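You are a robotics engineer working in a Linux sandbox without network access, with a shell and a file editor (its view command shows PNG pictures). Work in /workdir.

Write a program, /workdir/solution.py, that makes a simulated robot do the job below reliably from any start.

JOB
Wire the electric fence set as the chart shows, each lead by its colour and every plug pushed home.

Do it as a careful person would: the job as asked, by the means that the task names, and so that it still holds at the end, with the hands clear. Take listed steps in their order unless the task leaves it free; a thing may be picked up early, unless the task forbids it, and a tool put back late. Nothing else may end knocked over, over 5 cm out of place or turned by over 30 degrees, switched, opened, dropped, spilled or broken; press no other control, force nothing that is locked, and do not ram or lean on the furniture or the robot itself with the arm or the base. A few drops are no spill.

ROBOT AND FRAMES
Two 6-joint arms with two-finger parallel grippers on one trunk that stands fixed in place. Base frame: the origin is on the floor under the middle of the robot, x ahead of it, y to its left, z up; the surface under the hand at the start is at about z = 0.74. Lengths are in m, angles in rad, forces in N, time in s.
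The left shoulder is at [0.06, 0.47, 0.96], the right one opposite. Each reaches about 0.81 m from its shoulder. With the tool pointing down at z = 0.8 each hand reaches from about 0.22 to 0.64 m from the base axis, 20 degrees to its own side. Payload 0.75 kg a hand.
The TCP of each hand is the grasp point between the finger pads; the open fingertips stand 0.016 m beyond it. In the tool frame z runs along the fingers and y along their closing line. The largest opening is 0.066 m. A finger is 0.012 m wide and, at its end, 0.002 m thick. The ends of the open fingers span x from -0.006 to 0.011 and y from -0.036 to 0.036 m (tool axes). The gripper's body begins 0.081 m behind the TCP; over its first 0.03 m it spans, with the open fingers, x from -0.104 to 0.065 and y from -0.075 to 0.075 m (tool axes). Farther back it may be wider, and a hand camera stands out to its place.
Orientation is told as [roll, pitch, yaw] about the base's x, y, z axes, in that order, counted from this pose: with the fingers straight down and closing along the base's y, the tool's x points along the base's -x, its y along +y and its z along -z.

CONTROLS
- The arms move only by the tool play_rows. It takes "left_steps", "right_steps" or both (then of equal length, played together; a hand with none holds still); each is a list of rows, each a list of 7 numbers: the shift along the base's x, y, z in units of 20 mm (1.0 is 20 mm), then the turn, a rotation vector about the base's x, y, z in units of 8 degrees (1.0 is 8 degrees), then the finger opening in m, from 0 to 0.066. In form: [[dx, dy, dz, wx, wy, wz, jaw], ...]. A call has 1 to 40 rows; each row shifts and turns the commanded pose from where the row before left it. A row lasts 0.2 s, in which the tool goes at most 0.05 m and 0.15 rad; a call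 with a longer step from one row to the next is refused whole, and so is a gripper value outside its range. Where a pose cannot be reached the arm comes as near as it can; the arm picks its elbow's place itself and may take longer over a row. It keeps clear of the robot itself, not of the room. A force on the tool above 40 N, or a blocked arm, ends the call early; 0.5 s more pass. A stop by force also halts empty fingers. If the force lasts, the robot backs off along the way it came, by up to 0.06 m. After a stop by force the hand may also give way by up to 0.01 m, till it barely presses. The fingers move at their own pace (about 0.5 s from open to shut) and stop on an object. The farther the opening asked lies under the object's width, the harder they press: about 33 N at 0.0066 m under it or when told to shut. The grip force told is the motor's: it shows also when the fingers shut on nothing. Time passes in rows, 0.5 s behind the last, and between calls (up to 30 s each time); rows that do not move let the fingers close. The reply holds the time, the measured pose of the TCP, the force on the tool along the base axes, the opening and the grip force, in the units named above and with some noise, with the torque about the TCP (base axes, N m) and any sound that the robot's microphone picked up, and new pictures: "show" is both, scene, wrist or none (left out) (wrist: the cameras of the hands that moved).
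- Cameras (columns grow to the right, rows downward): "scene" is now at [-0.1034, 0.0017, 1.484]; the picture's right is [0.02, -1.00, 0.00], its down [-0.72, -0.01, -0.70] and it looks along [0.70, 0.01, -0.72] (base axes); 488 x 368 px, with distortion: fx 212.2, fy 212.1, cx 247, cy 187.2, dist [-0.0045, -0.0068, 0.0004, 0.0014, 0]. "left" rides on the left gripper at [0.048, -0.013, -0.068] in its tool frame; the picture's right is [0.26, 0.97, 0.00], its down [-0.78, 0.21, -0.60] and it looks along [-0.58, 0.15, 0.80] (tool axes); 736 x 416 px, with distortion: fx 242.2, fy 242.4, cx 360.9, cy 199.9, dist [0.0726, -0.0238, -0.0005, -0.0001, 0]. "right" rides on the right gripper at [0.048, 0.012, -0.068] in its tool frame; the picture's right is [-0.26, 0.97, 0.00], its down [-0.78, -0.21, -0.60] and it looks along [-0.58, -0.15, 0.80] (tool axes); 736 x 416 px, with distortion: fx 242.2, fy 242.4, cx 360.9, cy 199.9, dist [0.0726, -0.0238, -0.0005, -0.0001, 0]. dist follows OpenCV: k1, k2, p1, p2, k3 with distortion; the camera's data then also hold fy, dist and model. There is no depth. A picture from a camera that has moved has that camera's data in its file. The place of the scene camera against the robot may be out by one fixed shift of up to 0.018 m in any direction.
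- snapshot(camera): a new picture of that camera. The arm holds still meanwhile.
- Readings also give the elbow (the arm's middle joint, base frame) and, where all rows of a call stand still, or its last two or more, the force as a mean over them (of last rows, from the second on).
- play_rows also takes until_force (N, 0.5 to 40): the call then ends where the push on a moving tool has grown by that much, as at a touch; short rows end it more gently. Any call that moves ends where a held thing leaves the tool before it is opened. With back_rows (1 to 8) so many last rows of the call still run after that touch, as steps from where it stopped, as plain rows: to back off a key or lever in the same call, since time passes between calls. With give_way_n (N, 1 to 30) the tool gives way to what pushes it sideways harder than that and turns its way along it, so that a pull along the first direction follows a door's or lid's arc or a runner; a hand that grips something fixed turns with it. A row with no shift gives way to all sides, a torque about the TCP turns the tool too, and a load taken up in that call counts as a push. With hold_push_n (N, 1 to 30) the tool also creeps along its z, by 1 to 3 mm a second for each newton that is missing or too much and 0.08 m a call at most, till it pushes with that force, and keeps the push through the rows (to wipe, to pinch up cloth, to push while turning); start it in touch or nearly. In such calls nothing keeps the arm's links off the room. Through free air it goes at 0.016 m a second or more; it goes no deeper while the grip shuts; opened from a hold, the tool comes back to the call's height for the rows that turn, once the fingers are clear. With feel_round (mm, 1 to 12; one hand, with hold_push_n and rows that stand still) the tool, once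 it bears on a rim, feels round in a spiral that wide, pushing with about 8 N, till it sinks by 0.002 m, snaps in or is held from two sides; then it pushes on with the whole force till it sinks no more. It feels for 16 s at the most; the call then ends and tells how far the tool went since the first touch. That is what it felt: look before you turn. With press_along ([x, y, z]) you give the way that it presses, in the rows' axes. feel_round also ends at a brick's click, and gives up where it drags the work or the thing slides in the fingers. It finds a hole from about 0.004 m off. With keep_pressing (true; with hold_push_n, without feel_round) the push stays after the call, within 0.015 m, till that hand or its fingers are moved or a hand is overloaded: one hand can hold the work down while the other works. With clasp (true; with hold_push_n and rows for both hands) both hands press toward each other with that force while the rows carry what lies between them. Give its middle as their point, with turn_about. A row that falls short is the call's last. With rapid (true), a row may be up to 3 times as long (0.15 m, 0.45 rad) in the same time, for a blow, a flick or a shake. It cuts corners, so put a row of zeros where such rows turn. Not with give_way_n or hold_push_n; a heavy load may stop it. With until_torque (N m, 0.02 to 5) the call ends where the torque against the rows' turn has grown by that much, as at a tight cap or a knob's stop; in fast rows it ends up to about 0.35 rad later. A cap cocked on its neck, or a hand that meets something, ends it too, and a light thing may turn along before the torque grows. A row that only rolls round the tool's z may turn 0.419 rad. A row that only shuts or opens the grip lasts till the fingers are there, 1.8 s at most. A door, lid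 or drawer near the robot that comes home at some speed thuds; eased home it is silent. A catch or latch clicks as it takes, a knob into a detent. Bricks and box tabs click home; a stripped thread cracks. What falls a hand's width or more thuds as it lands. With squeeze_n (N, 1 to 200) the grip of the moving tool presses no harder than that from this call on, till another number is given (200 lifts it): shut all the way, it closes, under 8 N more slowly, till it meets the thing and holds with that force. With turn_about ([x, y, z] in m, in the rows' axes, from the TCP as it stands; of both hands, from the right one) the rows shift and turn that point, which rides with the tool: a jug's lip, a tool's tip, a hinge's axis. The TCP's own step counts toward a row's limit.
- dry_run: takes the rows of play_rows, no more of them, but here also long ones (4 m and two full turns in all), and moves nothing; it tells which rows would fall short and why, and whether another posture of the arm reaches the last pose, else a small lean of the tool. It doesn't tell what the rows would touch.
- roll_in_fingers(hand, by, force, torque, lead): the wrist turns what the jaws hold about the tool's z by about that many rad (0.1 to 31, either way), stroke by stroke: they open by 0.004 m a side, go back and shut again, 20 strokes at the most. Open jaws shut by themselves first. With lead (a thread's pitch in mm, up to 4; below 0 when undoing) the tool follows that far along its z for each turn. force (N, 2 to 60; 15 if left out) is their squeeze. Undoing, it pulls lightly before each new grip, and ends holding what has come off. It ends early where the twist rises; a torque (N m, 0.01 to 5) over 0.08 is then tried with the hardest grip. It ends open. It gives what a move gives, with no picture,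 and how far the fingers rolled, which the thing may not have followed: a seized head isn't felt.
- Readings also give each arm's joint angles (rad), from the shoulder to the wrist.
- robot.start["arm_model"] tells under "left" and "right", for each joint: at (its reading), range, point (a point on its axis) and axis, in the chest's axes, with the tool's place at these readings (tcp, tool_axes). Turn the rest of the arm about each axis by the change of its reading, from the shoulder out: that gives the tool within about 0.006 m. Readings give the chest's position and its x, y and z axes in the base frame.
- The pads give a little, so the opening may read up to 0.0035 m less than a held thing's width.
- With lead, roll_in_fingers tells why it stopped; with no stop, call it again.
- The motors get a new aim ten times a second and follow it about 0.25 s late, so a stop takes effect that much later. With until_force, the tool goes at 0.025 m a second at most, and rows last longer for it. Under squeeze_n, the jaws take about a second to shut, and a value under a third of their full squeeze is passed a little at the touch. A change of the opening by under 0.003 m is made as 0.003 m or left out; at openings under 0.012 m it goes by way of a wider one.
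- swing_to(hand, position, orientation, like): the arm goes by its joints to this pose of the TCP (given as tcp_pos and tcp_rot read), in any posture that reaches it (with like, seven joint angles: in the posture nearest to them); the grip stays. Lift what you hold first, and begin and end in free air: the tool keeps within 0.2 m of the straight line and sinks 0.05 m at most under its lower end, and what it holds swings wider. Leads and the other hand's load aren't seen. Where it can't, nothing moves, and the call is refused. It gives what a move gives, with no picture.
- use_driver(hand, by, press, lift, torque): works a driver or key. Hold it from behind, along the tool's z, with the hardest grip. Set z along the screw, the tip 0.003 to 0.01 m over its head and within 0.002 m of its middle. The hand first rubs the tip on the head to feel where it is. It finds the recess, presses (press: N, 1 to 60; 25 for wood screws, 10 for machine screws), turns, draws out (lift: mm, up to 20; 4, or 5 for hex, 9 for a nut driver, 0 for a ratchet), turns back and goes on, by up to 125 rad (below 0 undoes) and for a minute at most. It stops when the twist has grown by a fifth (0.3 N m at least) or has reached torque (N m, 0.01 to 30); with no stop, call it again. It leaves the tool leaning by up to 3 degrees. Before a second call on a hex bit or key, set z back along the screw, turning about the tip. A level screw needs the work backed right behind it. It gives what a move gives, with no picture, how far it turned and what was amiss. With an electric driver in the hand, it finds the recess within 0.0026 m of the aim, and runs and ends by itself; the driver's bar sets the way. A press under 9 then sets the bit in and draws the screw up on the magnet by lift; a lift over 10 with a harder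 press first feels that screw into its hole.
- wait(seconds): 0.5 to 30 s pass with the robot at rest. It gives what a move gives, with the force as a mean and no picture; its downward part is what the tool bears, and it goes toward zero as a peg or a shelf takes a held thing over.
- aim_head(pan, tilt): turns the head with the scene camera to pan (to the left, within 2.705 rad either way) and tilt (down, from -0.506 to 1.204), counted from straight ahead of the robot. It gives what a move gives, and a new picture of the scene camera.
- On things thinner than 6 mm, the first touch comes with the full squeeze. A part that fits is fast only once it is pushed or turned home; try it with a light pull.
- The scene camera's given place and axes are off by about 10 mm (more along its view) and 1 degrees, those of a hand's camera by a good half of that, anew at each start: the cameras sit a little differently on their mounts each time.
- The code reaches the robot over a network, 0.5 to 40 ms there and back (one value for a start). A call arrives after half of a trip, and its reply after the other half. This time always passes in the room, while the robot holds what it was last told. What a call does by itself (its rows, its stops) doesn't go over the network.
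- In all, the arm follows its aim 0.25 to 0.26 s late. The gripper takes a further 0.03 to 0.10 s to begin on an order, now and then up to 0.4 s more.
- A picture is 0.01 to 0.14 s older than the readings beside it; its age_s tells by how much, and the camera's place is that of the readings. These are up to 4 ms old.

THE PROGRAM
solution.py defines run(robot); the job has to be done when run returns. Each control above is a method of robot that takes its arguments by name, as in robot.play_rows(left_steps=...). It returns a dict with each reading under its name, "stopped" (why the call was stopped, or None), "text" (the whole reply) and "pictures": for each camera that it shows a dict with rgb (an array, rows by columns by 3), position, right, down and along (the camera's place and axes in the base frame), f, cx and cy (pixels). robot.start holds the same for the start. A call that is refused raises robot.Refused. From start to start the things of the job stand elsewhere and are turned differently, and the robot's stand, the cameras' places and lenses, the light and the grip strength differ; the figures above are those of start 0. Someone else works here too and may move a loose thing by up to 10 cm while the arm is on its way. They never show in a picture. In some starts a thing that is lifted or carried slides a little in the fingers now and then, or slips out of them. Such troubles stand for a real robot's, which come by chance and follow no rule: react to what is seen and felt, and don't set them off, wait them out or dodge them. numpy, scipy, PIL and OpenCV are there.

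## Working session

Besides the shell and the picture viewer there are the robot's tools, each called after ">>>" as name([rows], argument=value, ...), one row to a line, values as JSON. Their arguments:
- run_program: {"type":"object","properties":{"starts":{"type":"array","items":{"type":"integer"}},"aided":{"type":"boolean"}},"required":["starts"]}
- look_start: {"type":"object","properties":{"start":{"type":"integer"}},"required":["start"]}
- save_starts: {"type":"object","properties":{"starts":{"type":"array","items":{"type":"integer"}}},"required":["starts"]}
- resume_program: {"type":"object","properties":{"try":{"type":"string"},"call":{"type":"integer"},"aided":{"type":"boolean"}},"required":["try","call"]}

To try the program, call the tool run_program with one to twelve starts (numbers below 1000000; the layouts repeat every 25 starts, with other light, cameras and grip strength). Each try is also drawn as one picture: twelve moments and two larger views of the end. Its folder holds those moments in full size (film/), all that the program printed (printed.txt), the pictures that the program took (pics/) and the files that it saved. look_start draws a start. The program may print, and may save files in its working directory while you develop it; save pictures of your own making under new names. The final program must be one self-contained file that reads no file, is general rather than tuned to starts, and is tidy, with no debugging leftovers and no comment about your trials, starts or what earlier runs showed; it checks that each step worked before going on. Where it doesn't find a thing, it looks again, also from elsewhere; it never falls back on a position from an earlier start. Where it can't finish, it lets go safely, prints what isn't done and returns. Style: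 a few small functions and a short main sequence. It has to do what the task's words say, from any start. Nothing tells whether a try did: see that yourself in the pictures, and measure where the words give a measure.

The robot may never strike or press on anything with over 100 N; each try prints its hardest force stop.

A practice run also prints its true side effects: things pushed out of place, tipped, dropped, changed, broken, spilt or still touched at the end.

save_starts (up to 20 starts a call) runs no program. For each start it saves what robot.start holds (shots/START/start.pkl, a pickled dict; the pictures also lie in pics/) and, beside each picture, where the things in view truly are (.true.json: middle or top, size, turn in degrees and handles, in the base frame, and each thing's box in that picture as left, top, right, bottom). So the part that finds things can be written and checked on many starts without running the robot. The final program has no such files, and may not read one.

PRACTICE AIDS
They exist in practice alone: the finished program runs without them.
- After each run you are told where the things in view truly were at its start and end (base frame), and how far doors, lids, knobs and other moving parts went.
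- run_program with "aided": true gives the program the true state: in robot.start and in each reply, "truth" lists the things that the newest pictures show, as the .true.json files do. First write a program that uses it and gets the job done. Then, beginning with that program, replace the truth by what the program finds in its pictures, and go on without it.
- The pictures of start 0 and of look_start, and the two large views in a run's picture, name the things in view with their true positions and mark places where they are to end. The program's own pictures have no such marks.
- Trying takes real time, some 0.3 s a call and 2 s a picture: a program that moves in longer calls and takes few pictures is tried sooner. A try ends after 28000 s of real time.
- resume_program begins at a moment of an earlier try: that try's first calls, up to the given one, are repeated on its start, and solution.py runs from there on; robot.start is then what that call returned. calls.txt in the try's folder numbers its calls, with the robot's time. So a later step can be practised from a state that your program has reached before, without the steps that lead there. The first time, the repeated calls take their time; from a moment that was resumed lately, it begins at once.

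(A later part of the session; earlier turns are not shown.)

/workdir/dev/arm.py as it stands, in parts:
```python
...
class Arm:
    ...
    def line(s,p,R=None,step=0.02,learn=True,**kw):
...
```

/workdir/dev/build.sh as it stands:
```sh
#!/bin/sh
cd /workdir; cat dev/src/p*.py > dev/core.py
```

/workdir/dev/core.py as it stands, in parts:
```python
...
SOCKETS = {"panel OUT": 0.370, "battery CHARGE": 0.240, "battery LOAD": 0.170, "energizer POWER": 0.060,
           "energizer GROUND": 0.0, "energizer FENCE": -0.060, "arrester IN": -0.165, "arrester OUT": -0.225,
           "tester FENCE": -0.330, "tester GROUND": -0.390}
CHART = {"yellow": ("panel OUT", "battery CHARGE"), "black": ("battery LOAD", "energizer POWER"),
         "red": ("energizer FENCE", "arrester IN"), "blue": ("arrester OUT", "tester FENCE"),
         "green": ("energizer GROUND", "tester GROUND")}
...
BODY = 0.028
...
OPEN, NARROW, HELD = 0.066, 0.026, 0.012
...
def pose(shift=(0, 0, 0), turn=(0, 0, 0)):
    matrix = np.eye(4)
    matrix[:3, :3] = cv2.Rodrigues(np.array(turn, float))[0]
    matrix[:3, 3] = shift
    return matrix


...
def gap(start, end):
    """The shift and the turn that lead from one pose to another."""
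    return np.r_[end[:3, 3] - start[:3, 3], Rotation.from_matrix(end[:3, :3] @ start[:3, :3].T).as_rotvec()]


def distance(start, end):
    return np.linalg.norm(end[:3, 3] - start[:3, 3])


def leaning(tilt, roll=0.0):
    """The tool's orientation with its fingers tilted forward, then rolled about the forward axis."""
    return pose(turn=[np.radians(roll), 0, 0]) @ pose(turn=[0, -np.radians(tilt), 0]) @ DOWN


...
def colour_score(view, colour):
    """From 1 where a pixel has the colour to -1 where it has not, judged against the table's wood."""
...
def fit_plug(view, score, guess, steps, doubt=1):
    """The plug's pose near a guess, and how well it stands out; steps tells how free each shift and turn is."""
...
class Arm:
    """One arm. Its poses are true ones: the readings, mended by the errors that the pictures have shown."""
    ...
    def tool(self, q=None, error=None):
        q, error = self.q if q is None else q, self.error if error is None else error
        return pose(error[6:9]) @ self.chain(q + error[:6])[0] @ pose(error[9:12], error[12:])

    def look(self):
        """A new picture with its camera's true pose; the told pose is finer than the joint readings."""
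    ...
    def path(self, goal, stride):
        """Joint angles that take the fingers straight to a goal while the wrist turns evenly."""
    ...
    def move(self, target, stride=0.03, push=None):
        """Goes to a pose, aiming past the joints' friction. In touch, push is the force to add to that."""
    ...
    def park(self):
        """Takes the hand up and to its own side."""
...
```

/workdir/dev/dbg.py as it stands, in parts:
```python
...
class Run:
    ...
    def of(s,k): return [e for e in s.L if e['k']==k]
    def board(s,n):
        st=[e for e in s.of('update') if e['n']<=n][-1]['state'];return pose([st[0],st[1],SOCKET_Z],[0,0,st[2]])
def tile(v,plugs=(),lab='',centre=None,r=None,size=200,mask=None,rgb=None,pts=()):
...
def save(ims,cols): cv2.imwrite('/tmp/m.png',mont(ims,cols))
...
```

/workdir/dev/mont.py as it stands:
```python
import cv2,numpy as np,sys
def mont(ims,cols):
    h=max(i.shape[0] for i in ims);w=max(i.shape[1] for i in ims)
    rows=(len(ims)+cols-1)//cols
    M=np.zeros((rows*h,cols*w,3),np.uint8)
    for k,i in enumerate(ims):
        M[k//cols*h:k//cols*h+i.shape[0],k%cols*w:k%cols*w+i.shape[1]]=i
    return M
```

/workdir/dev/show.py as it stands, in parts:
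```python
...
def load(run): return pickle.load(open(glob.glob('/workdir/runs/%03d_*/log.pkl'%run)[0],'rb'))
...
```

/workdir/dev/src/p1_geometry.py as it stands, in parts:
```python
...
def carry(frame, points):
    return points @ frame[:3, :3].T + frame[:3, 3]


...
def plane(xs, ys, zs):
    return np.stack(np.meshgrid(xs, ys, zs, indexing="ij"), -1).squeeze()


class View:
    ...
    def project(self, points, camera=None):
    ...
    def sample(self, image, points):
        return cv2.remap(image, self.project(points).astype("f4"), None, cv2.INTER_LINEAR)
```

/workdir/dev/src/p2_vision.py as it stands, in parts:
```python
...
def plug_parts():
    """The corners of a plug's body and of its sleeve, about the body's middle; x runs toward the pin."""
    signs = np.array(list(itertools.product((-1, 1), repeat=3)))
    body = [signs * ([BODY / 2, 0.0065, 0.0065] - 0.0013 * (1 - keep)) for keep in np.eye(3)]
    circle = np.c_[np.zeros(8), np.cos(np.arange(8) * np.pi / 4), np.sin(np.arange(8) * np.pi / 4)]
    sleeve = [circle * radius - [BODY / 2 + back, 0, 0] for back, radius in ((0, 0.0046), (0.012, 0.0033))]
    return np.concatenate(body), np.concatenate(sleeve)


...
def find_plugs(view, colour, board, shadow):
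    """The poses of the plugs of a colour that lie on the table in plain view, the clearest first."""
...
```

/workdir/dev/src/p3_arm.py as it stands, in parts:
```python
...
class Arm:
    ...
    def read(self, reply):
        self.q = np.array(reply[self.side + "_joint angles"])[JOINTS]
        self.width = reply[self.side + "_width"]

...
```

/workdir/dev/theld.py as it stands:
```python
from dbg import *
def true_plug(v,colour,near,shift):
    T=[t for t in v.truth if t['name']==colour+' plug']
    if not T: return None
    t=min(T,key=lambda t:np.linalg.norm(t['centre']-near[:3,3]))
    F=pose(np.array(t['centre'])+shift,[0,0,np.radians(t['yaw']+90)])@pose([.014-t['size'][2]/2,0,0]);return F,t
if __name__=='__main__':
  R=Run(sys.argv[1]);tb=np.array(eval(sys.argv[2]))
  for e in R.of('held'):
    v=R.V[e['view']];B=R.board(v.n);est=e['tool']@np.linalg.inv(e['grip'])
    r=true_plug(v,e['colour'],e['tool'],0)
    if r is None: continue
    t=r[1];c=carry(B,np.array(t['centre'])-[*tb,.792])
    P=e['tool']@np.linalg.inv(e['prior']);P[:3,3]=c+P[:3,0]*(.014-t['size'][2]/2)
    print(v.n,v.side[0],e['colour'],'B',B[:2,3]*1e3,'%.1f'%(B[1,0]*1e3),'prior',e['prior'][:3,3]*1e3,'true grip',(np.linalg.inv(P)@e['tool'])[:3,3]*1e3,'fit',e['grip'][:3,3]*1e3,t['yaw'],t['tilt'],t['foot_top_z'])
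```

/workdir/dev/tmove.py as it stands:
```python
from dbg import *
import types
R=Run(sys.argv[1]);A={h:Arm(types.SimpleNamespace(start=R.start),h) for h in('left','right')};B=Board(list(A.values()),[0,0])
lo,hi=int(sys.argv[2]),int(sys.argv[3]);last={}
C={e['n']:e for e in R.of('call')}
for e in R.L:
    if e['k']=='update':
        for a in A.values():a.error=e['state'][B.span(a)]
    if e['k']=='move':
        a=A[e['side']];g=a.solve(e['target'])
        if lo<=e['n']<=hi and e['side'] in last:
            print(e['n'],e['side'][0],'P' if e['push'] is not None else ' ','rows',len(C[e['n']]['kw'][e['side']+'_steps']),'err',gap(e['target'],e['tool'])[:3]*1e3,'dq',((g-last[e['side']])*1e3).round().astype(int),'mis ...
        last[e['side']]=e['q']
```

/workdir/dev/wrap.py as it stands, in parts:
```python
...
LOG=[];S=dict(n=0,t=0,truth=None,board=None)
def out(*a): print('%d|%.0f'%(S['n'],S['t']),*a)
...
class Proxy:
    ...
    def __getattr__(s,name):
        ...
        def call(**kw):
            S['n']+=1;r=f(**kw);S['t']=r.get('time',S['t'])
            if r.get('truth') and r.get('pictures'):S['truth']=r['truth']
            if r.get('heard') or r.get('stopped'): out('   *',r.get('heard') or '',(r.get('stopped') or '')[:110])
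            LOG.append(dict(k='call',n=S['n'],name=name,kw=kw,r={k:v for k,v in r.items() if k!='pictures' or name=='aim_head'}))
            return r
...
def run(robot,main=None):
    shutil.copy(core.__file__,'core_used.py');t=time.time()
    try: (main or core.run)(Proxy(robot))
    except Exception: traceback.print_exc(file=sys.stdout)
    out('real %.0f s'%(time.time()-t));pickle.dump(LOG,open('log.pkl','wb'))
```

```bash
cd /workdir; python3 - <<'E'
s=open('dev/wrap.py').read()
s=s.replace("shutil.copy(core.__file__,'core_used.py');t=time.time()","shutil.copy(core.__file__,'core_used.py');t=time.time();so=sys.stdout;sys.stdout=open('log.txt','w',1)")
s=s.replace("pickle.dump(LOG,open('log.pkl','wb'))","pickle.dump(LOG,open('log.pkl','wb'));sys.stdout=so")
s=s.replace("out('   *',r.get('heard') or '',(r.get('stopped') or '')[:110])","r.get('heard')=='snap' and not r.get('stopped') or out('   *',r.get('heard') or '',(r.get('stopped') or '').split(':')[-1].split(';')[0].split('(')[0][-30:])")
open('dev/wrap.py','w').write(s)
E
for s in 0 18; do grep -v '^ *\(File\|~\|r=f\|[a-z]*\.[a-z]*(\)' runs/015_start$s/printed.txt | sed 's/stopped in row.*hand): //; s/(the readings.*//; s/; the comm.*//' | sed '/Traceback/,$d' | cut -c1-170; done; head -12 runs/015_start3/printed.txt | cut -c1-170
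```

```text
22|46 survey right [503.4 -91.5 -2.2] mount [-6.5 1.2 -0.8] err [19 3 1 -58 -55 -70]
44|98 survey left [496.1 -84.1 11.6] mount [-1.9 -4.5 -2.3] err [-2 -4 -0 -29 46 -2]
51|119 choose ['(0.340 -0.061 6)', '(0.327 0.030 5)'] -> left (0.340 -0.061 6) battery CHARGE tilt 30
62|144   picked w 0.0118 grip [-3.2 0.0 12.0]
67|153   held [-4.0 -0.5 12.6] tilt 30.7
81|171    * snap 
82|172   push True pre [0.0 -0.3] depth 0:1.5 2:2.2 4:4.7 6:5.6 8:6.1 10:6.8 12:10.1 0:9.9 end [0.6 -0.7]
87|180 choose ['(0.332 0.061 -56)'] -> left (0.332 0.061 -56) panel OUT tilt 25
95|195   picked w 0.0118 grip [-1.1 0.0 12.0]
100|202   held [-6.7 -1.4 8.9] tilt 25.9
113|219    * snap 
114|220   push True pre [0.8 -0.5] depth 0:3.2 2:4.6 4:5.1 6:5.5 8:8.9 10:13.0 0:12.2 end [1.2 -1.1]
119|228 choose ['(0.297 0.227 20)', '(0.328 0.139 18)'] -> left (0.297 0.227 20) battery LOAD tilt 30
127|242   picked w 0.0118 grip [-3.0 0.0 12.0]
132|250   held [-5.5 -0.2 13.1] tilt 30.9
145|268    * snap 
146|269   push True pre [0.1 -0.3] depth 0:2.3 2:4.3 4:5.6 6:6.9 8:9.3 10:11.9 0:11.1 end [-0.1 -0.9]
151|276 choose ['(0.374 0.129 89)'] -> right (0.374 0.129 89) energizer POWER tilt 35
black lead: the plug is not where it was
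163|306 choose ['(0.373 0.130 88)'] -> right (0.373 0.130 88) energizer POWER tilt 35
black lead: the plug is not where it was
173|328 choose ['(0.374 0.130 88)'] -> right (0.374 0.130 88) energizer POWER tilt 35
black lead: the plug is not where it was
Not done: the black lead is not in energizer POWER.
183|352 choose ['(0.368 -0.143 52)', '(0.445 -0.240 33)'] -> right (0.368 -0.143 52) arrester IN tilt 35
red lead: the plug is not where it was
201|397 choose ['(0.445 -0.240 33)', '(0.369 -0.143 52)'] -> right (0.369 -0.143 52) arrester IN tilt 35
209|425   picked w 0.0118 grip [-1.4 0.0 12.0]
214|435   held [-1.6 1.2 14.4] tilt 36.9
235|464   push False pre [-0.5 -0.5] depth 0:3.9 2:4.5 4:4.8 6:4.5 8:4.5 10:4.6 12:4.7 14:4.8 16:5.2 18:4.7 20:5.4 22:5.4 24:6.2 0:5.7 end [-0.6 -0.5]
252|484    *  the force on the tool passed its limit at 40 N 
253|484   push False pre [-0.3 -0.3] depth 0:3.7 2:5.6 4:5.8 6:6.1 8:5.8 10:5.7 12:5.6 14:6.2 16:6.1 18:6.4 20:7.5 22:7.5 0:7.5 end [0.9 1.0]
272|506    *  the force on the tool passed its limit at 40 N 
273|506   push False pre [0.5 0.4] depth 0:3.4 2:7.9 4:11.7 6:12.8 8:13.5 10:14.0 12:14.3 14:15.9 16:16.6 18:18.2 20:18.7 22:19.6 0:19.2 end [-1.8 -0.9]
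274|508    *  the force on the tool passed its limit at 40 N 
red lead: the force on the tool passed its limit at 40 N 
276|510    *  the force on the tool passed its limit at 40 N 
22|45 survey right [436.7 11.9 0.4] mount [-4.6 -4.4 6.7] err [-14 -2 6 51 32 32]
44|97 survey left [441.5 7.8 -7.4] mount [8.9 -0.1 -16.3] err [-7 -4 -0 47 -3 -37]
47|110 choose ['(0.331 0.114 -16)', '(0.344 0.214 -11)'] -> left (0.331 0.114 -16) battery CHARGE tilt 30
55|123   picked w 0.0119 grip [-2.7 0.0 12.0]
60|131   held [-2.9 -0.6 12.9] tilt 30.8
74|150    * snap 
75|151   push True pre [0.7 -0.1] depth 0:2.2 2:3.2 4:5.1 6:6.2 8:7.4 10:8.8 12:10.2 0:10.3 end [0.5 -0.1]
80|159 choose ['(0.358 0.228 -8)'] -> left (0.358 0.228 -8) panel OUT tilt 30
87|171    *  the force on the tool passed its limit at 54 N 
yellow lead: the force on the tool passed its limit at 54 N 
95|189 choose ['(0.366 0.232 -7)', '(0.465 0.230 -174)'] -> left (0.366 0.232 -7) panel OUT tilt 30
103|206   picked w 0.0119 grip [0.9 0.0 12.0]
105|211    *  the force on the tool passed its limit at 40 N 
yellow lead: the force on the tool passed its limit at 40 N 
yellow lead: no plug lies within reach
Not done: the yellow lead is not in panel OUT.
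116|232 choose ['(0.358 0.367 18)', '(0.398 0.294 26)'] -> left (0.358 0.367 18) battery LOAD tilt 30
123|246    *  the force on the tool passed its limit at 57 N 
black lead: the force on the tool passed its limit at 57 N 
131|265 choose ['(0.397 0.293 27)', '(0.357 0.368 20)'] -> left (0.357 0.368 20) battery LOAD tilt 30
138|279    *  the force on the tool passed its limit at 56 N 
black lead: the force on the tool passed its limit at 56 N 
146|297 choose ['(0.398 0.294 28)', '(0.356 0.370 23)'] -> left (0.356 0.370 23) battery LOAD tilt 30
153|311    *  the force on the tool passed its limit at 60 N 
black lead: the force on the tool passed its limit at 60 N 
161|330 choose ['(0.398 0.294 27)', '(0.357 0.372 23)'] -> left (0.357 0.372 23) battery LOAD tilt 30
168|343    *  the force on the tool passed its limit at 54 N 
black lead: the force on the tool passed its limit at 54 N 
Not done: the black lead is not in battery LOAD.
Not done: the black lead is not in energizer POWER.
178|371 choose ['(0.338 -0.271 -9)', '(0.353 -0.178 -8)'] -> right (0.338 -0.271 -9) arrester IN tilt 30
185|383    *  the force on the tool passed its limit at 56 N 
red lead: the force on the tool passed its limit at 56 N 
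193|400 choose ['(0.353 -0.179 -9)', '(0.338 -0.271 -9)'] -> right (0.338 -0.271 -9) arrester IN tilt 30
201|415   picked w 0.0119 grip [-2.7 0.0 12.0]
206|424   held [-5.3 0.1 14.6] tilt 31.2
225|446    *  the arm was blocked
226|447   push False pre [0.4 0.3] depth 0:3.3 2:4.1 4:4.7 6:4.3 8:4.8 10:4.4 12:4.6 14:10.0 16:11.7 0:13.2 end [-0.8 -0.8]
227|448    *  the force on the tool passed its limit at 42 N 
red lead: the force on the tool passed its limit at 42 N 
229|451    *  the force on the tool passed its limit at 40 N 
22|45 survey right [543.0 64.6 4.0] mount [9.3 4.9 -3.4] err [-20 -2 -2 76 12 37]
44|95 survey left [546.4 59.7 -1.0] mount [-0.8 -5.1 5.2] err [-7 1 4 24 -21 31]
47|107 choose ['(0.476 0.192 26)', '(0.433 0.277 29)'] -> left (0.476 0.192 26) battery CHARGE tilt 30
55|120   picked w 0.012 grip [-3.1 0.0 12.0]
60|128   held [-3.5 -0.6 12.9] tilt 31.2
77|150    * snap 
78|150   push True pre [-0.6 0.1] depth 0:2.6 2:3.6 4:4.3 6:4.8 8:5.8 10:6.0 12:7.1 14:8.1 16:11.0 0:10.3 end [0.6 -1.4]
yellow lead: no plug lies within reach
yellow lead: no plug lies within reach
yellow lead: no plug lies within reach
Not done: the yellow lead is not in panel OUT.
91|169 choose ['(0.409 0.407 -37)', '(0.351 0.333 -37)'] -> left (0.409 0.407 -37) battery LOAD tilt 30
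```

```bash
cd /workdir/dev; cat > tpush.py <<'E'
from dbg import *
R=Run(sys.argv[1]);lo,hi=int(sys.argv[2]),int(sys.argv[3]);C={e['n']:e for e in R.of('call')};M={e['n']:e for e in R.of('move')}
for n in range(lo,hi+1):
    c=C[n];r=c['r']
    if c['name']!='play_rows':print(n,c['name']);continue
    h='left' if 'left_steps' in c['kw'] else 'right';e=M.get(n)
    s='%d %s rows %d F %s T %s w %.4f z %.3f'%(n,h[0],len(c['kw'][h+'_steps']),np.array(r[h+'_wrist_force']),np.array(r[h+'_wrist_torque'])*10,r[h+'_width'],r[h+'_tcp_pos'][2])
    if e: g=gap(e['target'],e['tool']);s+=' tool %s err %s %s push %s'%((e['tool'][:3,3]*1e3).round(1),g[:3]*1e3,np.degrees(g[3:]),None if e['push'] is None else round(np.linalg.norm(e['push'][:3])))
    print(s,(r['stopped'] or '')[:18])
E
python3 tpush.py 15_start18 82 88; python3 tpush.py 15_start18 215 227;python3 tpush.py 15_start0 222 235;  python3 tpush.py 15_start3 186 194
```

```text
82 l rows 12 F [-2.1  0.8 -0.7] T [ 2.3 -1.5  0.5] w 0.0259 z 0.817 tool [340.2 231.1 816.1] err [-1.5  0.5 -1.9] [ 0.2  0.3 -0.2] push None 
83 snapshot
84 l rows 10 F [ 0.  -1.1  0.8] T [ 1.8 -1.2  2.1] w 0.0259 z 0.780 tool [358.8 226.8 779.5] err [ 1.4 -1.4  1.5] [-0.2 -0.1 -0.2] push None 
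85 l rows 5 F [-2.9  3.4 -1.6] T [ 1.9 -2.1  1.2] w 0.0259 z 0.763 tool [356.2 230.3 762.3] err [-1.1  2.  -0.7] [ 0.3  0.3 -0.1] push None 
86 l rows 2 F [-12.    9.7  19.9] T [2.5 4.4 2. ] w 0.0266 z 0.759 tool [358.4 227.8 758.6] err [ 1.  -0.5  3.6] [-0.3 -0.   0.3] push 0 
87 l rows 3 F [-0.7  0.8  0.8] T [-0.1 -0.1 -0.8] w 0.0169 z 0.759 stopped in row 2 (
88 l rows 14 F [ 0.9 -0.3 -3.8] T [ 2.7 -0.6  1.1] w 0.0169 z 0.824 tool [364.1 227.2 823.4] err [ 4.9 -2.   3.4] [-0.7 -0.7  0.1] push None 
215 r rows 3 F [0.2 1.3 0. ] T [-1.6  0.3 -1.8] w 0.0119 z 0.808 tool [ 402.6 -156.8  806.8] err [-0.3  0.4  0.2] [-0.1 -0.2  0.1] push None 
216 r rows 3 F [-4.2 -4.9  2.7] T [-1.9 -0.8 -0.8] w 0.0119 z 0.807 tool [ 410.1 -158.9  805.7] err [ 0.2 -1.6 -0.9] [ 0.1 -0.1  0. ] push 0 
217 r rows 3 F [-7.  -4.5  2.2] T [1.8 0.  1.6] w 0.0119 z 0.806 tool [ 411.1 -158.1  804.9] err [-1.1 -0.8 -1.7] [-0.1  0.4  0.1] push 2 
218 r rows 3 F [-8.7 -5.1 -2.2] T [2.4 3.4 0.7] w 0.0119 z 0.806 tool [ 411.6 -158.   805.7] err [-1.4 -0.7 -0.9] [-0.1  0.2 -0.1] push 4 
219 r rows 3 F [-14.9  -6.8  -0.9] T [0.6 1.9 2.3] w 0.0119 z 0.806 tool [ 411.3 -157.1  805.3] err [-2.3  0.2 -1.3] [-0.2  0.2 -0. ] push 6 
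220 r rows 3 F [-11.4   2.4  -6.4] T [-3.2  1.8 -1. ] w 0.0119 z 0.806 tool [ 411.7 -157.6  805.2] err [-1.5 -0.3 -1.4] [ 0.   0.3 -0.3] push 8 
221 r rows 3 F [-14.8   4.2  -5.3] T [-2.2  5.1 -3. ] w 0.0119 z 0.806 tool [ 411.4 -158.1  804.8] err [-2.3 -0.9 -1.8] [-0.   0.5 -0.5] push 10 
222 r rows 3 F [-17.2   3.   -8. ] T [-1.1  3.9  1.2] w 0.0119 z 0.806 tool [ 411.6 -157.9  804.9] err [-1.7 -0.7 -1.7] [-0.1  0.4 -0.2] push 12 
223 r rows 3 F [-14.3   6.7  -7.9] T [-1.4  5.2 -1. ] w 0.0119 z 0.808 tool [ 416.8 -159.2  806.8] err [ 3.4 -1.9  0.2] [ 0.4  0.2 -0.2] push 14 
224 r rows 3 F [-30.4  -5.3   5.4] T [0.4 0.7 2.5] w 0.0119 z 0.808 tool [ 418.5 -158.5  806.9] err [-0.3 -1.2  0.3] [ 0.2  0.  -0.3] push 16 
225 r rows 3 F [1.8 3.4 1.1] T [-0.7 -1.3 -0.4] w 0.0119 z 0.807 stopped in row 3 (
226 r rows 1 F [ 10.7  12.8 -11.3] T [-0.5  0.8 -1. ] w 0.0119 z 0.807 tool [ 420.  -158.   805.8] err [ 0.2 -0.7 -0.8] [-0.2 -0.1 -0.2] push 0 
227 r rows 3 F [ 1.1 -2.3 -4.8] T [ 3.3 -3.1  2.3] w 0.0119 z 0.808 stopped in row 3 (
222 r rows 4 F [-6.6 -3.5  2.8] T [-2.1 -0.4 -1.2] w 0.0118 z 0.806 tool [ 472.8 -248.   806.2] err [ 0.9  0.8 -0.2] [ 0.1 -0.1 -0. ] push 0 
223 r rows 3 F [-14.5  -5.    4.9] T [ 0.5 -0.4  0.8] w 0.0118 z 0.806 tool [ 473.6 -247.5  805.4] err [-1.3  1.3 -1. ] [ 0.1  0.3 -0.1] push 2 
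224 r rows 3 F [-14.3  -3.3   1.4] T [4.1 3.6 1.3] w 0.0118 z 0.806 tool [ 473.8 -246.8  805.8] err [-1.7  1.9 -0.6] [ 0.6  0.2 -0.7] push 4 
225 r rows 3 F [-16.   -3.6   1. ] T [2.1 0.6 2.8] w 0.0118 z 0.806 tool [ 473.5 -246.9  805.2] err [-2.2  1.8 -1.2] [-0.   0.3  0.1] push 6 
226 r rows 3 F [-10.9   2.6  -3.4] T [ 0.4  2.9 -1.2] w 0.0118 z 0.806 tool [ 473.5 -247.   805. ] err [-2.   1.7 -1.4] [ 0.2  0.3 -0.2] push 8 
227 r rows 3 F [-14.9   2.5  -4.7] T [3.1 4.8 1.1] w 0.0118 z 0.806 tool [ 473.6 -246.6  805.1] err [-1.8  2.2 -1.3] [ 0.5  0.3 -0.3] push 10 
228 r rows 4 F [-15.8   2.8  -4.2] T [4.3 4.6 2.5] w 0.0118 z 0.806 tool [ 473.7 -246.7  805.1] err [-1.9  2.  -1.3] [0.1 0.2 0.2] push 12 
229 r rows 4 F [-24.4  -1.4  -4.6] T [2.7 3.5 3.7] w 0.0118 z 0.806 tool [ 473.8 -246.   805.4] err [-1.9  2.7 -1. ] [0.2 0.2 0.2] push 14 
230 r rows 4 F [-21.2   4.1  -3.3] T [1.8 4.1 0.4] w 0.0118 z 0.806 tool [ 474.1 -246.4  805.5] err [-1.6  2.4 -0.9] [ 0.4  0.1 -0.1] push 16 
231 r rows 4 F [-31.6  -1.3   2. ] T [3.2 4.5 2.8] w 0.0118 z 0.805 tool [ 473.7 -246.3  805.2] err [-2.4  2.4 -1.2] [ 0.4  0.3 -0. ] push 18 
232 r rows 4 F [-26.1   2.7  -3.3] T [5.5 5.3 3.9] w 0.0118 z 0.806 tool [ 474.4 -245.9  805.8] err [-1.3  2.9 -0.6] [0.3 0.2 0.2] push 20 
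233 r rows 4 F [-35.3  -0.6   1.8] T [2.5 4.5 1.9] w 0.0118 z 0.806 tool [ 474.3 -245.9  805.7] err [-2.1  2.9 -0.7] [0.1 0.2 0.4] push 22 
234 r rows 4 F [-34.3  -0.5   0.4] T [4.3 3.7 6.8] w 0.0118 z 0.806 tool [ 475.1 -245.6  806.3] err [-1.2  3.1 -0.1] [ 0.1 -0.1  0.5] push 24 
235 r rows 5 F [ 4.8  3.1 -4.8] T [-1.  -0.5 -0.9] w 0.0118 z 0.806 tool [ 474.7 -249.4  805.9] err [-0.5 -0.6 -0.5] [-0.1  0.2  0.2] push 0 
186 r rows 3 F [0.1 0.  0.7] T [ 0.1  0.6 -0.6] w 0.0120 z 0.809 tool [ 512.9 -105.5  806.6] err [ 1.  -0.6  0.4] [ 0.4  0.1 -0.2] push None 
187 r rows 2 F [-8.2 -9.7  2.7] T [ 1.3 -0.9  0.5] w 0.0120 z 0.808 tool [ 518.7 -105.4  805.1] err [-0.1 -0.4 -1.1] [ 0.   0.1 -0.1] push 0 
188 r rows 3 F [-10.2  -8.9   3. ] T [ 0.7 -0.8  1.1] w 0.0120 z 0.807 tool [ 520.7 -104.9  806.3] err [-0.   0.1  0.1] [ 0.3  0.2 -0.2] push 2 
189 r rows 2 F [-12.9  -7.2   2.7] T [-0.6  2.1 -1.2] w 0.0120 z 0.808 tool [ 523.8 -105.6  805.5] err [ 1.1 -0.6 -0.8] [ 0.3 -0.1 -0. ] push 4 
190 r rows 3 F [-21.1 -10.6   3.7] T [-0.2 -0.3  0.6] w 0.0120 z 0.808 tool [ 525.7 -105.3  805.4] err [-0.1 -0.3 -0.8] [ 0.5  0.2 -0.1] push 6 
191 r rows 3 F [-25.9 -10.9   6.2] T [ 0.8  0.5 -0.6] w 0.0120 z 0.807 tool [ 526.7 -105.1  805.8] err [-1.  -0.2 -0.4] [ 0.5  0.  -0.2] push 8 
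192 r rows 3 F [-27.8 -11.1   5.3] T [-0.4 -0.7  0.1] w 0.0120 z 0.807 tool [ 526.7 -104.8  806. ] err [-2.   0.2 -0.2] [ 0.5  0.1 -0.2] push 10 
193 r rows 3 F [-28.1  -9.1   4.1] T [-0.2  0.8  0.7] w 0.0120 z 0.807 tool [ 530.3 -105.5  805.4] err [ 1.7 -0.6 -0.8] [ 0.7 -0.   0. ] push 12 
194 r rows 3 F [-7.8 -9.1  1.1] T [ 1.9 -1.3  1.2] w 0.0120 z 0.807 tool [ 530.  -105.4  805.2] err [-0.3 -0.4 -1. ] [-0.3  0.1  0.1] push 0 
```

```bash
cd /workdir/dev; python3 theld.py 15_start0 "(.495,-.090)" | cut -d' ' -f1-3,8-;python3 theld.py 15_start3 "(.5445,.060)"| cut -d' ' -f1-3,8-;python3 theld.py 15_start18 "(.443,.0105)"| cut -d' ' -f1-3,8-; python3 - <<'E'
from dbg import *
ims=[]
for s in (0,3,18):
    R=Run('15_start%d'%s)
    for e in R.of('held'):
        v=R.V[e['view']];c=v.project(carry(e['tool'],np.array([.008,0,.010])))
        ims.append(tile(v,[e['tool']@np.linalg.inv(e['grip'])],'%d %d'%(s,v.n),c,50,size=300))
save(ims,5)
E
```

```text
67 l yellow prior [-3.2  0.  12. ] true grip [-2.8 -0.1 11.4] fit [-4.  -0.5 12.6] -90.0 65 [0.807, 0.834]
100 l yellow prior [-1.1  0.  12. ] true grip [-3.3  0.5  5.1] fit [-6.7 -1.4  8.9] 90.0 69 [0.808, 0.833]
132 l black prior [-3.  0. 12.] true grip [-3.5 -0.5 10.9] fit [-5.5 -0.2 13.1] -90.0 65 [0.8, 0.828]
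214 r red prior [-1.4  0.  12. ] true grip [ 2.6  1.2 13.1] fit [-1.6  1.2 14.4] -90.0 58 [0.801, 0.834]
60 l yellow -1.1 prior [-3.1  0.  12. ] true grip [-1.9  0.4 12.4] fit [-3.5 -0.6 12.9] -90.0 65 [0.803, 0.83]
105 l black -0.8 prior [-2.8  0.  12. ] true grip [-4.   0.5 11.8] fit [-5.6 -0.4 12.7] -91.0 65 [0.8, 0.828]
140 l black -0.7 prior [-4.  0. 12.] true grip [-13.5   0.3   7.4] fit [-11.4  -0.8   8. ] 179.0 66 [0.802, 0.829]
177 r red -0.7 prior [-1.  0. 12.] true grip [-2.   0.1 10.4] fit [-2.1  0.2 14.2] -91.0 61 [0.799, 0.83]
212 r red 59.8] -1.0 prior [-1.  0. 12.] true grip [-0.5 -0.3 10.2] fit [-3.   0.  13.2] -91.0 65 [0.794, 0.824]
245 r blue ] -0.9 prior [-2.1  0.  12. ] true grip [-2.   0.  12.1] fit [-3.3 -0.1 13.6] -91.0 64 [0.807, 0.837]
290 r green ] -0.8 prior [-4.1  0.  12. ] true grip [-2.5 -0.3 11.4] fit [-4.9  0.  13.7] -90.0 65 [0.801, 0.831]
60 l yellow 7.8] -7.4 prior [-2.7  0.  12. ] true grip [-4.2 -0.1 11.7] fit [-2.9 -0.6 12.9] -91.0 65 [0.802, 0.83]
206 r red 7.4] -7.9 prior [-2.7  0.  12. ] true grip [-3.6  0.7 11.6] fit [-5.3  0.1 14.6] -91.0 64 [0.797, 0.826]
```

View /tmp/m.png

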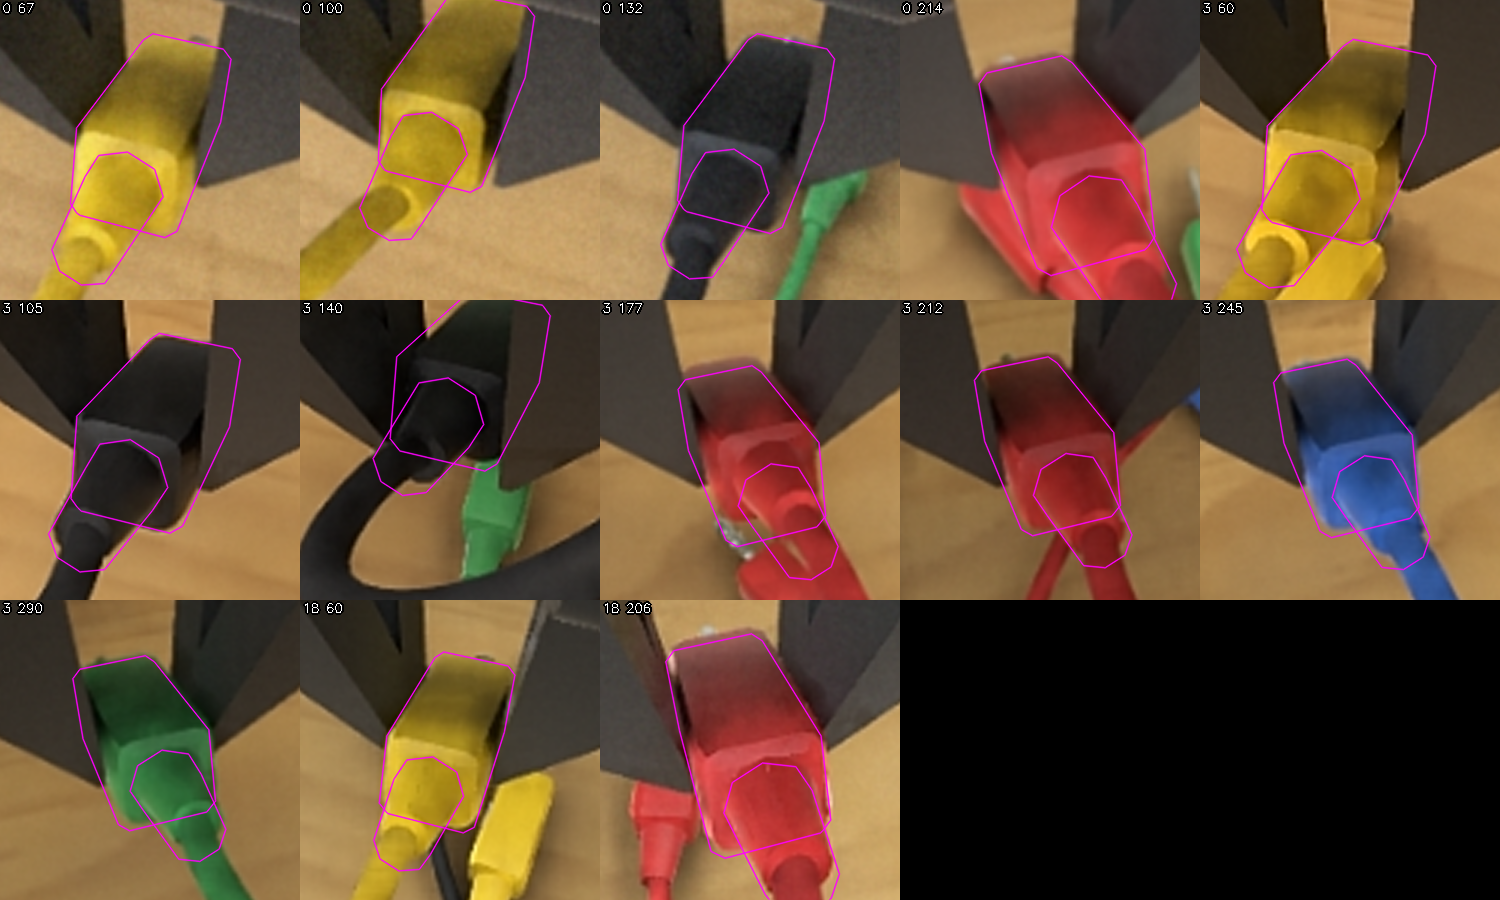

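```bash
cd /workdir/dev; cat > calheld.py <<'E'
from dbg import *
import core
def samples(runs):
    S=[]
    for name in runs:
        R=Run(name);tb=true_board(R)
        if tb is None: continue
        for e in R.of('held'):
            V=[R.V[n] for n in e['views']];v=V[-1];B=R.board(v.n+6)
            T=[t for t in v.truth if t['name']==e['colour']+' plug']
            if not T: continue
            t=min(T,key=lambda t:np.linalg.norm(t['centre']-e['tool'][:3,3]))
            if np.linalg.norm(t['centre']-e['tool'][:3,3])>.04:continue
            c=carry(R.board(v.n),np.array(t['centre'])-[*tb,.792]);P=e['tool']@np.linalg.inv(e['prior'])
            pitch=np.radians(90-t['tilt'])-np.arcsin(-P[2,0]);P=P@pose(turn=[0,pitch,0]);P[:3,3]=c+P[:3,0]*(.014-t['size'][2]/2)
            S.append(dict(name=name,V=V,e=e,P=P,shadow=R.sv[v.side]['shadow'],pitch=pitch))
    return S
def true_board(R):
    T=[r['r']['truth'] for r in R.of('call') if r['r'].get('truth')];X=[]
    seen={}
    for tr in T:
        for t in tr:
            if t['name'].endswith('plug') and t['centre'][2]==.792 and t['tilt']==90: seen[(t['name'],round(t['centre'][1],2))]=t
    b=R.of('update')[-1]['state']
    for t in seen.values():
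        y=min([SOCKETS[n] for n in CHART[t['name'].split()[0]]],key=lambda y:abs(y+b[1]-t['centre'][1]))
        p=[t['centre'][0]+.028-t['size'][2]/2,t['centre'][1]-y]
        if np.linalg.norm(p-b[:2])<.012:X.append(p)
    return np.median(X,0) if X else None
def model(w,ch,r0,r1,ln):
    def parts():
        signs=np.array(list(itertools.product((-1,1),repeat=3)))
        body=[signs*([BODY/2,w,w]-ch*(1-keep)) for keep in np.eye(3)]
        circle=np.c_[np.zeros(8),np.cos(np.arange(8)*np.pi/4),np.sin(np.arange(8)*np.pi/4)]
        return np.concatenate(body),np.concatenate([circle*r-[BODY/2+b,0,0] for b,r in((0,r0),(ln,r1))])
    return parts
def evaluate(S,steps=[0.003,0.0007,0.0015,0,0.03,0],doubt=15,z=None):
    E=[];C=[]
    for s in S:
        e=s['e']
        if 'score' not in s: s['score']=np.minimum(*[colour_score(v,e['colour']) for v in s['V']])*(s['shadow']<0)
        g=e['prior'].copy()
        if z: g[2,3]=z
        P,c=fit_plug(s['V'][-1],s['score'],e['tool']@np.linalg.inv(g),steps,doubt);s['fit']=P
        pin=.024 if e['colour'] in('yellow','black') else .028
        E.append(np.r_[(np.linalg.inv(s['P'])@P@pose([pin,0,0]))[:3,3]*1e3-[pin*1e3,0,0],np.degrees(gap(s['P'],P)[4])]);C.append(c)
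    return np.array(E),np.mean(C)
if __name__=='__main__':
    S=samples(['15_start0','15_start3','15_start18']);print(np.degrees([s['pitch'] for s in S]))
    for m in[(6.5,1.3,4.6,3.3,12),(6.5,1.3,4.2,3.0,12),(6.3,1.3,4.2,3.0,12),(6.3,1.3,4.0,3.0,11),(6.3,.8,4.2,3.0,11),(6.1,.8,4.2,3.0,11),(6.3,1.8,4.2,3.0,11),(6.3,1.3,4.2,2.6,12),(6.3,1.3,4.2,3.0,9)]:
        core.plug_parts=model(*np.array(m)/1e3);E,c=evaluate(S);print(m,'%.3f'%c,E.mean(0),E.std(0))
E
python3 calheld.py
```

```text
[ 0.2  0.9 -0.3  2.4  0.1 -0.4 -1.2  3.9 -0.3  1.2  0.   0.   0.9]
(6.5, 1.3, 4.6, 3.3, 12) 1.118 [ 1.5  0.4 -2.2  0.5] [1.6 0.7 0.9 1.2]
(6.5, 1.3, 4.2, 3.0, 12) 1.122 [ 1.2  0.3 -2.1  0.4] [1.5 0.6 0.9 1.3]
(6.3, 1.3, 4.2, 3.0, 12) 1.145 [ 0.7  0.3 -1.7  0.2] [1.5 0.6 0.9 1.3]
(6.3, 1.3, 4.0, 3.0, 11) 1.145 [ 0.7  0.2 -1.7  0.2] [1.4 0.6 0.9 1.2]
(6.3, 0.8, 4.2, 3.0, 11) 1.121 [ 1.   0.2 -2.   0.4] [1.4 0.6 0.9 1.3]
(6.1, 0.8, 4.2, 3.0, 11) 1.146 [ 0.6  0.2 -1.7  0.3] [1.4 0.6 0.9 1.1]
(6.3, 1.8, 4.2, 3.0, 11) 1.168 [ 0.1  0.3 -1.4  0. ] [1.5 0.6 1.  1.1]
(6.3, 1.3, 4.2, 2.6, 12) 1.146 [ 0.5  0.2 -1.7  0.1] [1.4 0.6 1.  1.1]
(6.3, 1.3, 4.2, 3.0, 9) 1.128 [-0.1  0.2 -1.5 -0.3] [1.3 0.6 1.  1. ]
```

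```bash
cd /workdir; cat > solution.py <<'E'
import sys;sys.path.insert(0,'/workdir/dev')
from core import *
import pickle
def run(robot):
    l,r=arms=[Arm(robot,h) for h in('left','right')];D=[]
    for a in arms:a.park()
    r.move(pose([.36,-.17,.93],[0,0,np.pi/2])@leaning(35))
    l.jaw=NARROW
    for yaw in(0,-90,45):
        l.move(pose([.35,.08,.88],[0,0,np.radians(yaw)])@leaning(0))
        D.append((r.look(),l.tool()))
    pickle.dump(D,open('D.pkl','wb'))
E
```

```text
(no output)
```

>>> run_program(starts=[3])

```text
start 3: the program ran to its end; ended at 25 s after 9 calls; force stops 0; side effects: none; picture: runs/016_start3/film.png
truly, at the start (base frame, m): yellow lead middle [0.376, 0.196, 0.743]; yellow plug middle [0.435, 0.278, 0.746], turned -63.0 degrees; yellow plug middle [0.478, 0.195, 0.746], turned -63.0 degrees; black lead middle [0.31, 0.422, 0.743]; black plug middle [0.41, 0.404, 0.746], turned -128.0 degrees; black plug middle [0.353, 0.329, 0.746], turned -128.0 degrees; red lead middle [0.328, -0.094, 0.743]; red plug middle [0.407, -0.027, 0.747], turned -77.0 degrees; red plug middle [0.429, -0.117, 0.746], turned -76.0 degrees; blue lead middle [0.397, -0.036, 0.743]; blue plug middle [0.485, 0.018, 0.746], turned -86.0 degrees; blue plug middle [0.492, -0.075, 0.746], turned -85.0 degrees; green lead middle [0.327, -0.074, 0.743]; green plug middle [0.468, 0.115, 0.746], turned -88.0 degrees; green plug middle [0.481, -0.255, 0.746], turned -89.0 degrees
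truly, at the end (base frame, m): yellow lead middle [0.376, 0.196, 0.743]; yellow plug middle [0.435, 0.278, 0.746], turned -63.0 degrees; yellow plug middle [0.478, 0.195, 0.746], turned -63.0 degrees; black lead middle [0.31, 0.422, 0.743]; black plug middle [0.41, 0.404, 0.746], turned -128.0 degrees; black plug middle [0.353, 0.329, 0.746], turned -128.0 degrees; red lead middle [0.328, -0.094, 0.743]; red plug middle [0.407, -0.027, 0.747], turned -77.0 degrees; red plug middle [0.429, -0.117, 0.746], turned -76.0 degrees; blue lead middle [0.397, -0.036, 0.743]; blue plug middle [0.485, 0.018, 0.746], turned -86.0 degrees; blue plug middle [0.492, -0.075, 0.746], turned -85.0 degrees; green lead middle [0.327, -0.074, 0.743]; green plug middle [0.468, 0.115, 0.746], turned -88.0 degrees; green plug middle [0.481, -0.255, 0.746], turned -89.0 degrees
```

```bash
cd /workdir/dev; python3 - <<'E'
from dbg import *
D=pickle.load(open(glob.glob('/workdir/runs/016*/D.pkl')[0],'rb'));ims=[]
for (v,T),ax in zip(D,(0,1,0)):
    s=np.arange(-.14,.14,.0005);z=np.arange(-.2,.04,.0005)
    G=(plane(s,0,z) if ax==0 else plane(0,s,z)).transpose(1,0,2)
    im=v.sample(v.rgb,carry(T,G))[...,::-1];im=(255*(im/255.)**.55).astype('u1').copy()
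    for k in range(-12,13,2):
        cv2.line(im,(280+k*20,0),(280+k*20,480),(0,255,255) if k else (0,0,255),1) if k%4==0 else 0
    for k in(0,-.034,-.081,-.111):cv2.line(im,(0,int((k+.2)*2000)),(560,int((k+.2)*2000)),(255,0,255),1)
    ims.append(im)
save(ims,3)
E
```

```text
(no output)
```

View /tmp/m.png

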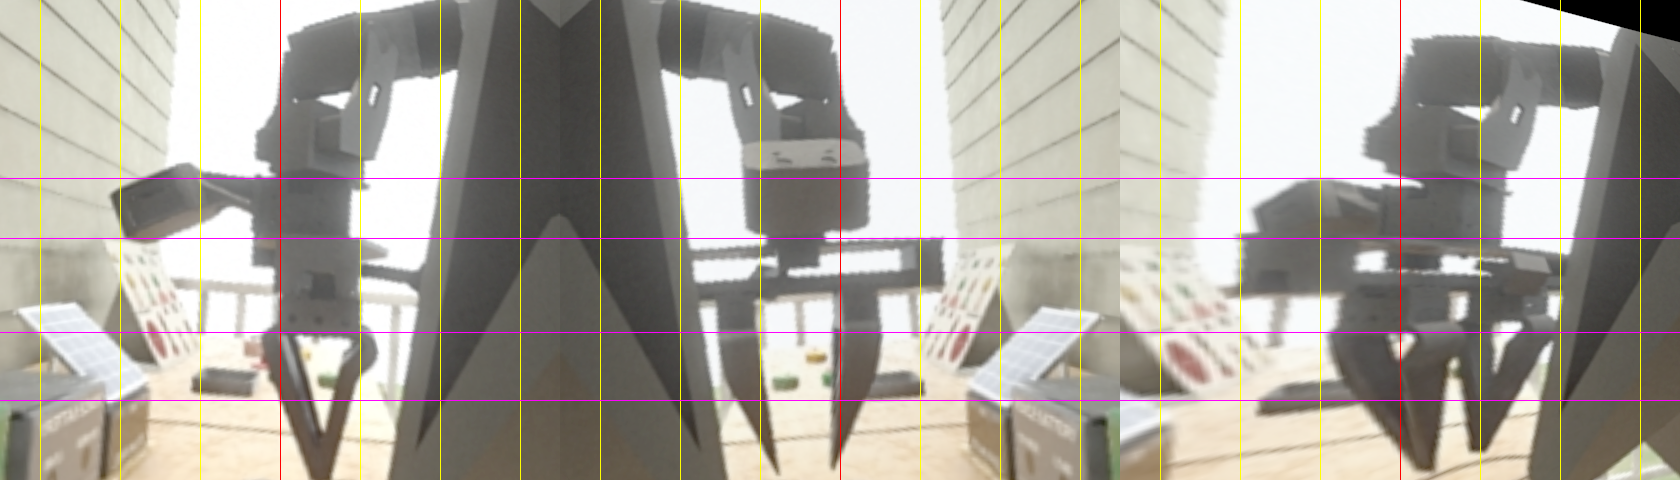

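```bash
cd /workdir
sed -i 's/body = \[signs \* (\[BODY \/ 2, 0.0065, 0.0065\] - 0.0013 \* (1 - keep))/body = [signs * ([BODY \/ 2, 0.0063, 0.0063] - 0.0018 * (1 - keep))/; s/((0, 0.0046), (0.012, 0.0033))/((0, 0.0042), (0.011, 0.003))/' dev/src/p2_vision.py; sh dev/build.sh; cd dev; cat > tfind.py <<'E'
from dbg import *
import core,time
def truth_plugs(v,colour):
    out=[]
    for t in v.truth:
        if t['name']==colour+' plug' and t['centre'][2]<.765 and t['tilt']>60:
            out.append((pose(t['centre'],[0,0,np.radians(t['yaw']+90)])@pose([.014-t['size'][2]/2,0,0]),t))
    return out
def crop(v,P,lab,others=()):
    u=v.project(P[:3,3]);r=.045/np.linalg.norm(P[:3,3]-v.camera[:3,3])*242*1.2;return tile(v,[P,*others],lab,u,r,130)
def job(name):
    R=Run(name);miss=[];bad=[];good=0;E=[]
    for e in R.of('find'):
        v=R.V[e['view']];sh=R.sv[v.side]['shadows'];sh=sh[e.get('jaw') or (OPEN if v.n in R.wide(v.side) else NARROW)];c=e['colour']
        found=find_plugs(v,c,e['board'],sh);T=truth_plugs(v,c);tag='%s %d'%(R.dir.split('start')[1],v.n)
        for F,t in T:
            u=v.project(carry(F,plane([-.025,0,.025],[-.01,.01],[0]).reshape(-1,3))).astype(int);d=distance(F,v.camera)
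            if d<.28 and (u>0).all() and (u<[735,415]).all() and sh[u[:,1],u[:,0]].max()<0 and not any(distance(F,P)<.025 for P in found):miss.append(crop(v,F,'M '+tag))
        for P in found:
            g=min([gap(F,P) for F,t in T] or [np.ones(6)],key=lambda g:np.linalg.norm(g[:2]))
            if np.linalg.norm(g[:2])<.025 and abs(g[5])<.3:good+=1;E.append([*g[:2]*1e3,np.degrees(g[5])])
            else:bad.append(crop(v,P,'%s %d'%(tag,np.degrees(g[5]))))
    return good,bad,miss,E
Run.wide=lambda R,side:[e for e in R.of('update') if e['side']==side][0]['views']
if __name__=='__main__':
    from multiprocessing import Pool
    cv2.setNumThreads(1)
    names=[d.split('/')[-1] for a in sys.argv[1:] for d in sorted(glob.glob('/workdir/runs/%s*'%a))]
    res=Pool(2).map(job,names);bad=sum([r[1] for r in res],[]);miss=sum([r[2] for r in res],[])
    print('good',sum(r[0] for r in res),'bad',len(bad),'miss',len(miss),np.percentile(sum([r[3] for r in res],[]),[2,50,98],axis=0).T)
    save(bad[:36]+miss[:36],12)
E
time python3 tfind.py 015
```

```text
good 184 bad 9 miss 9 [[-9.3  0.1  9.7]
 [-3.7 -0.1  5.3]
 [-3.5  0.   2.7]]
real	0m18.326s
user	0m24.710s
sys	0m2.669s
```

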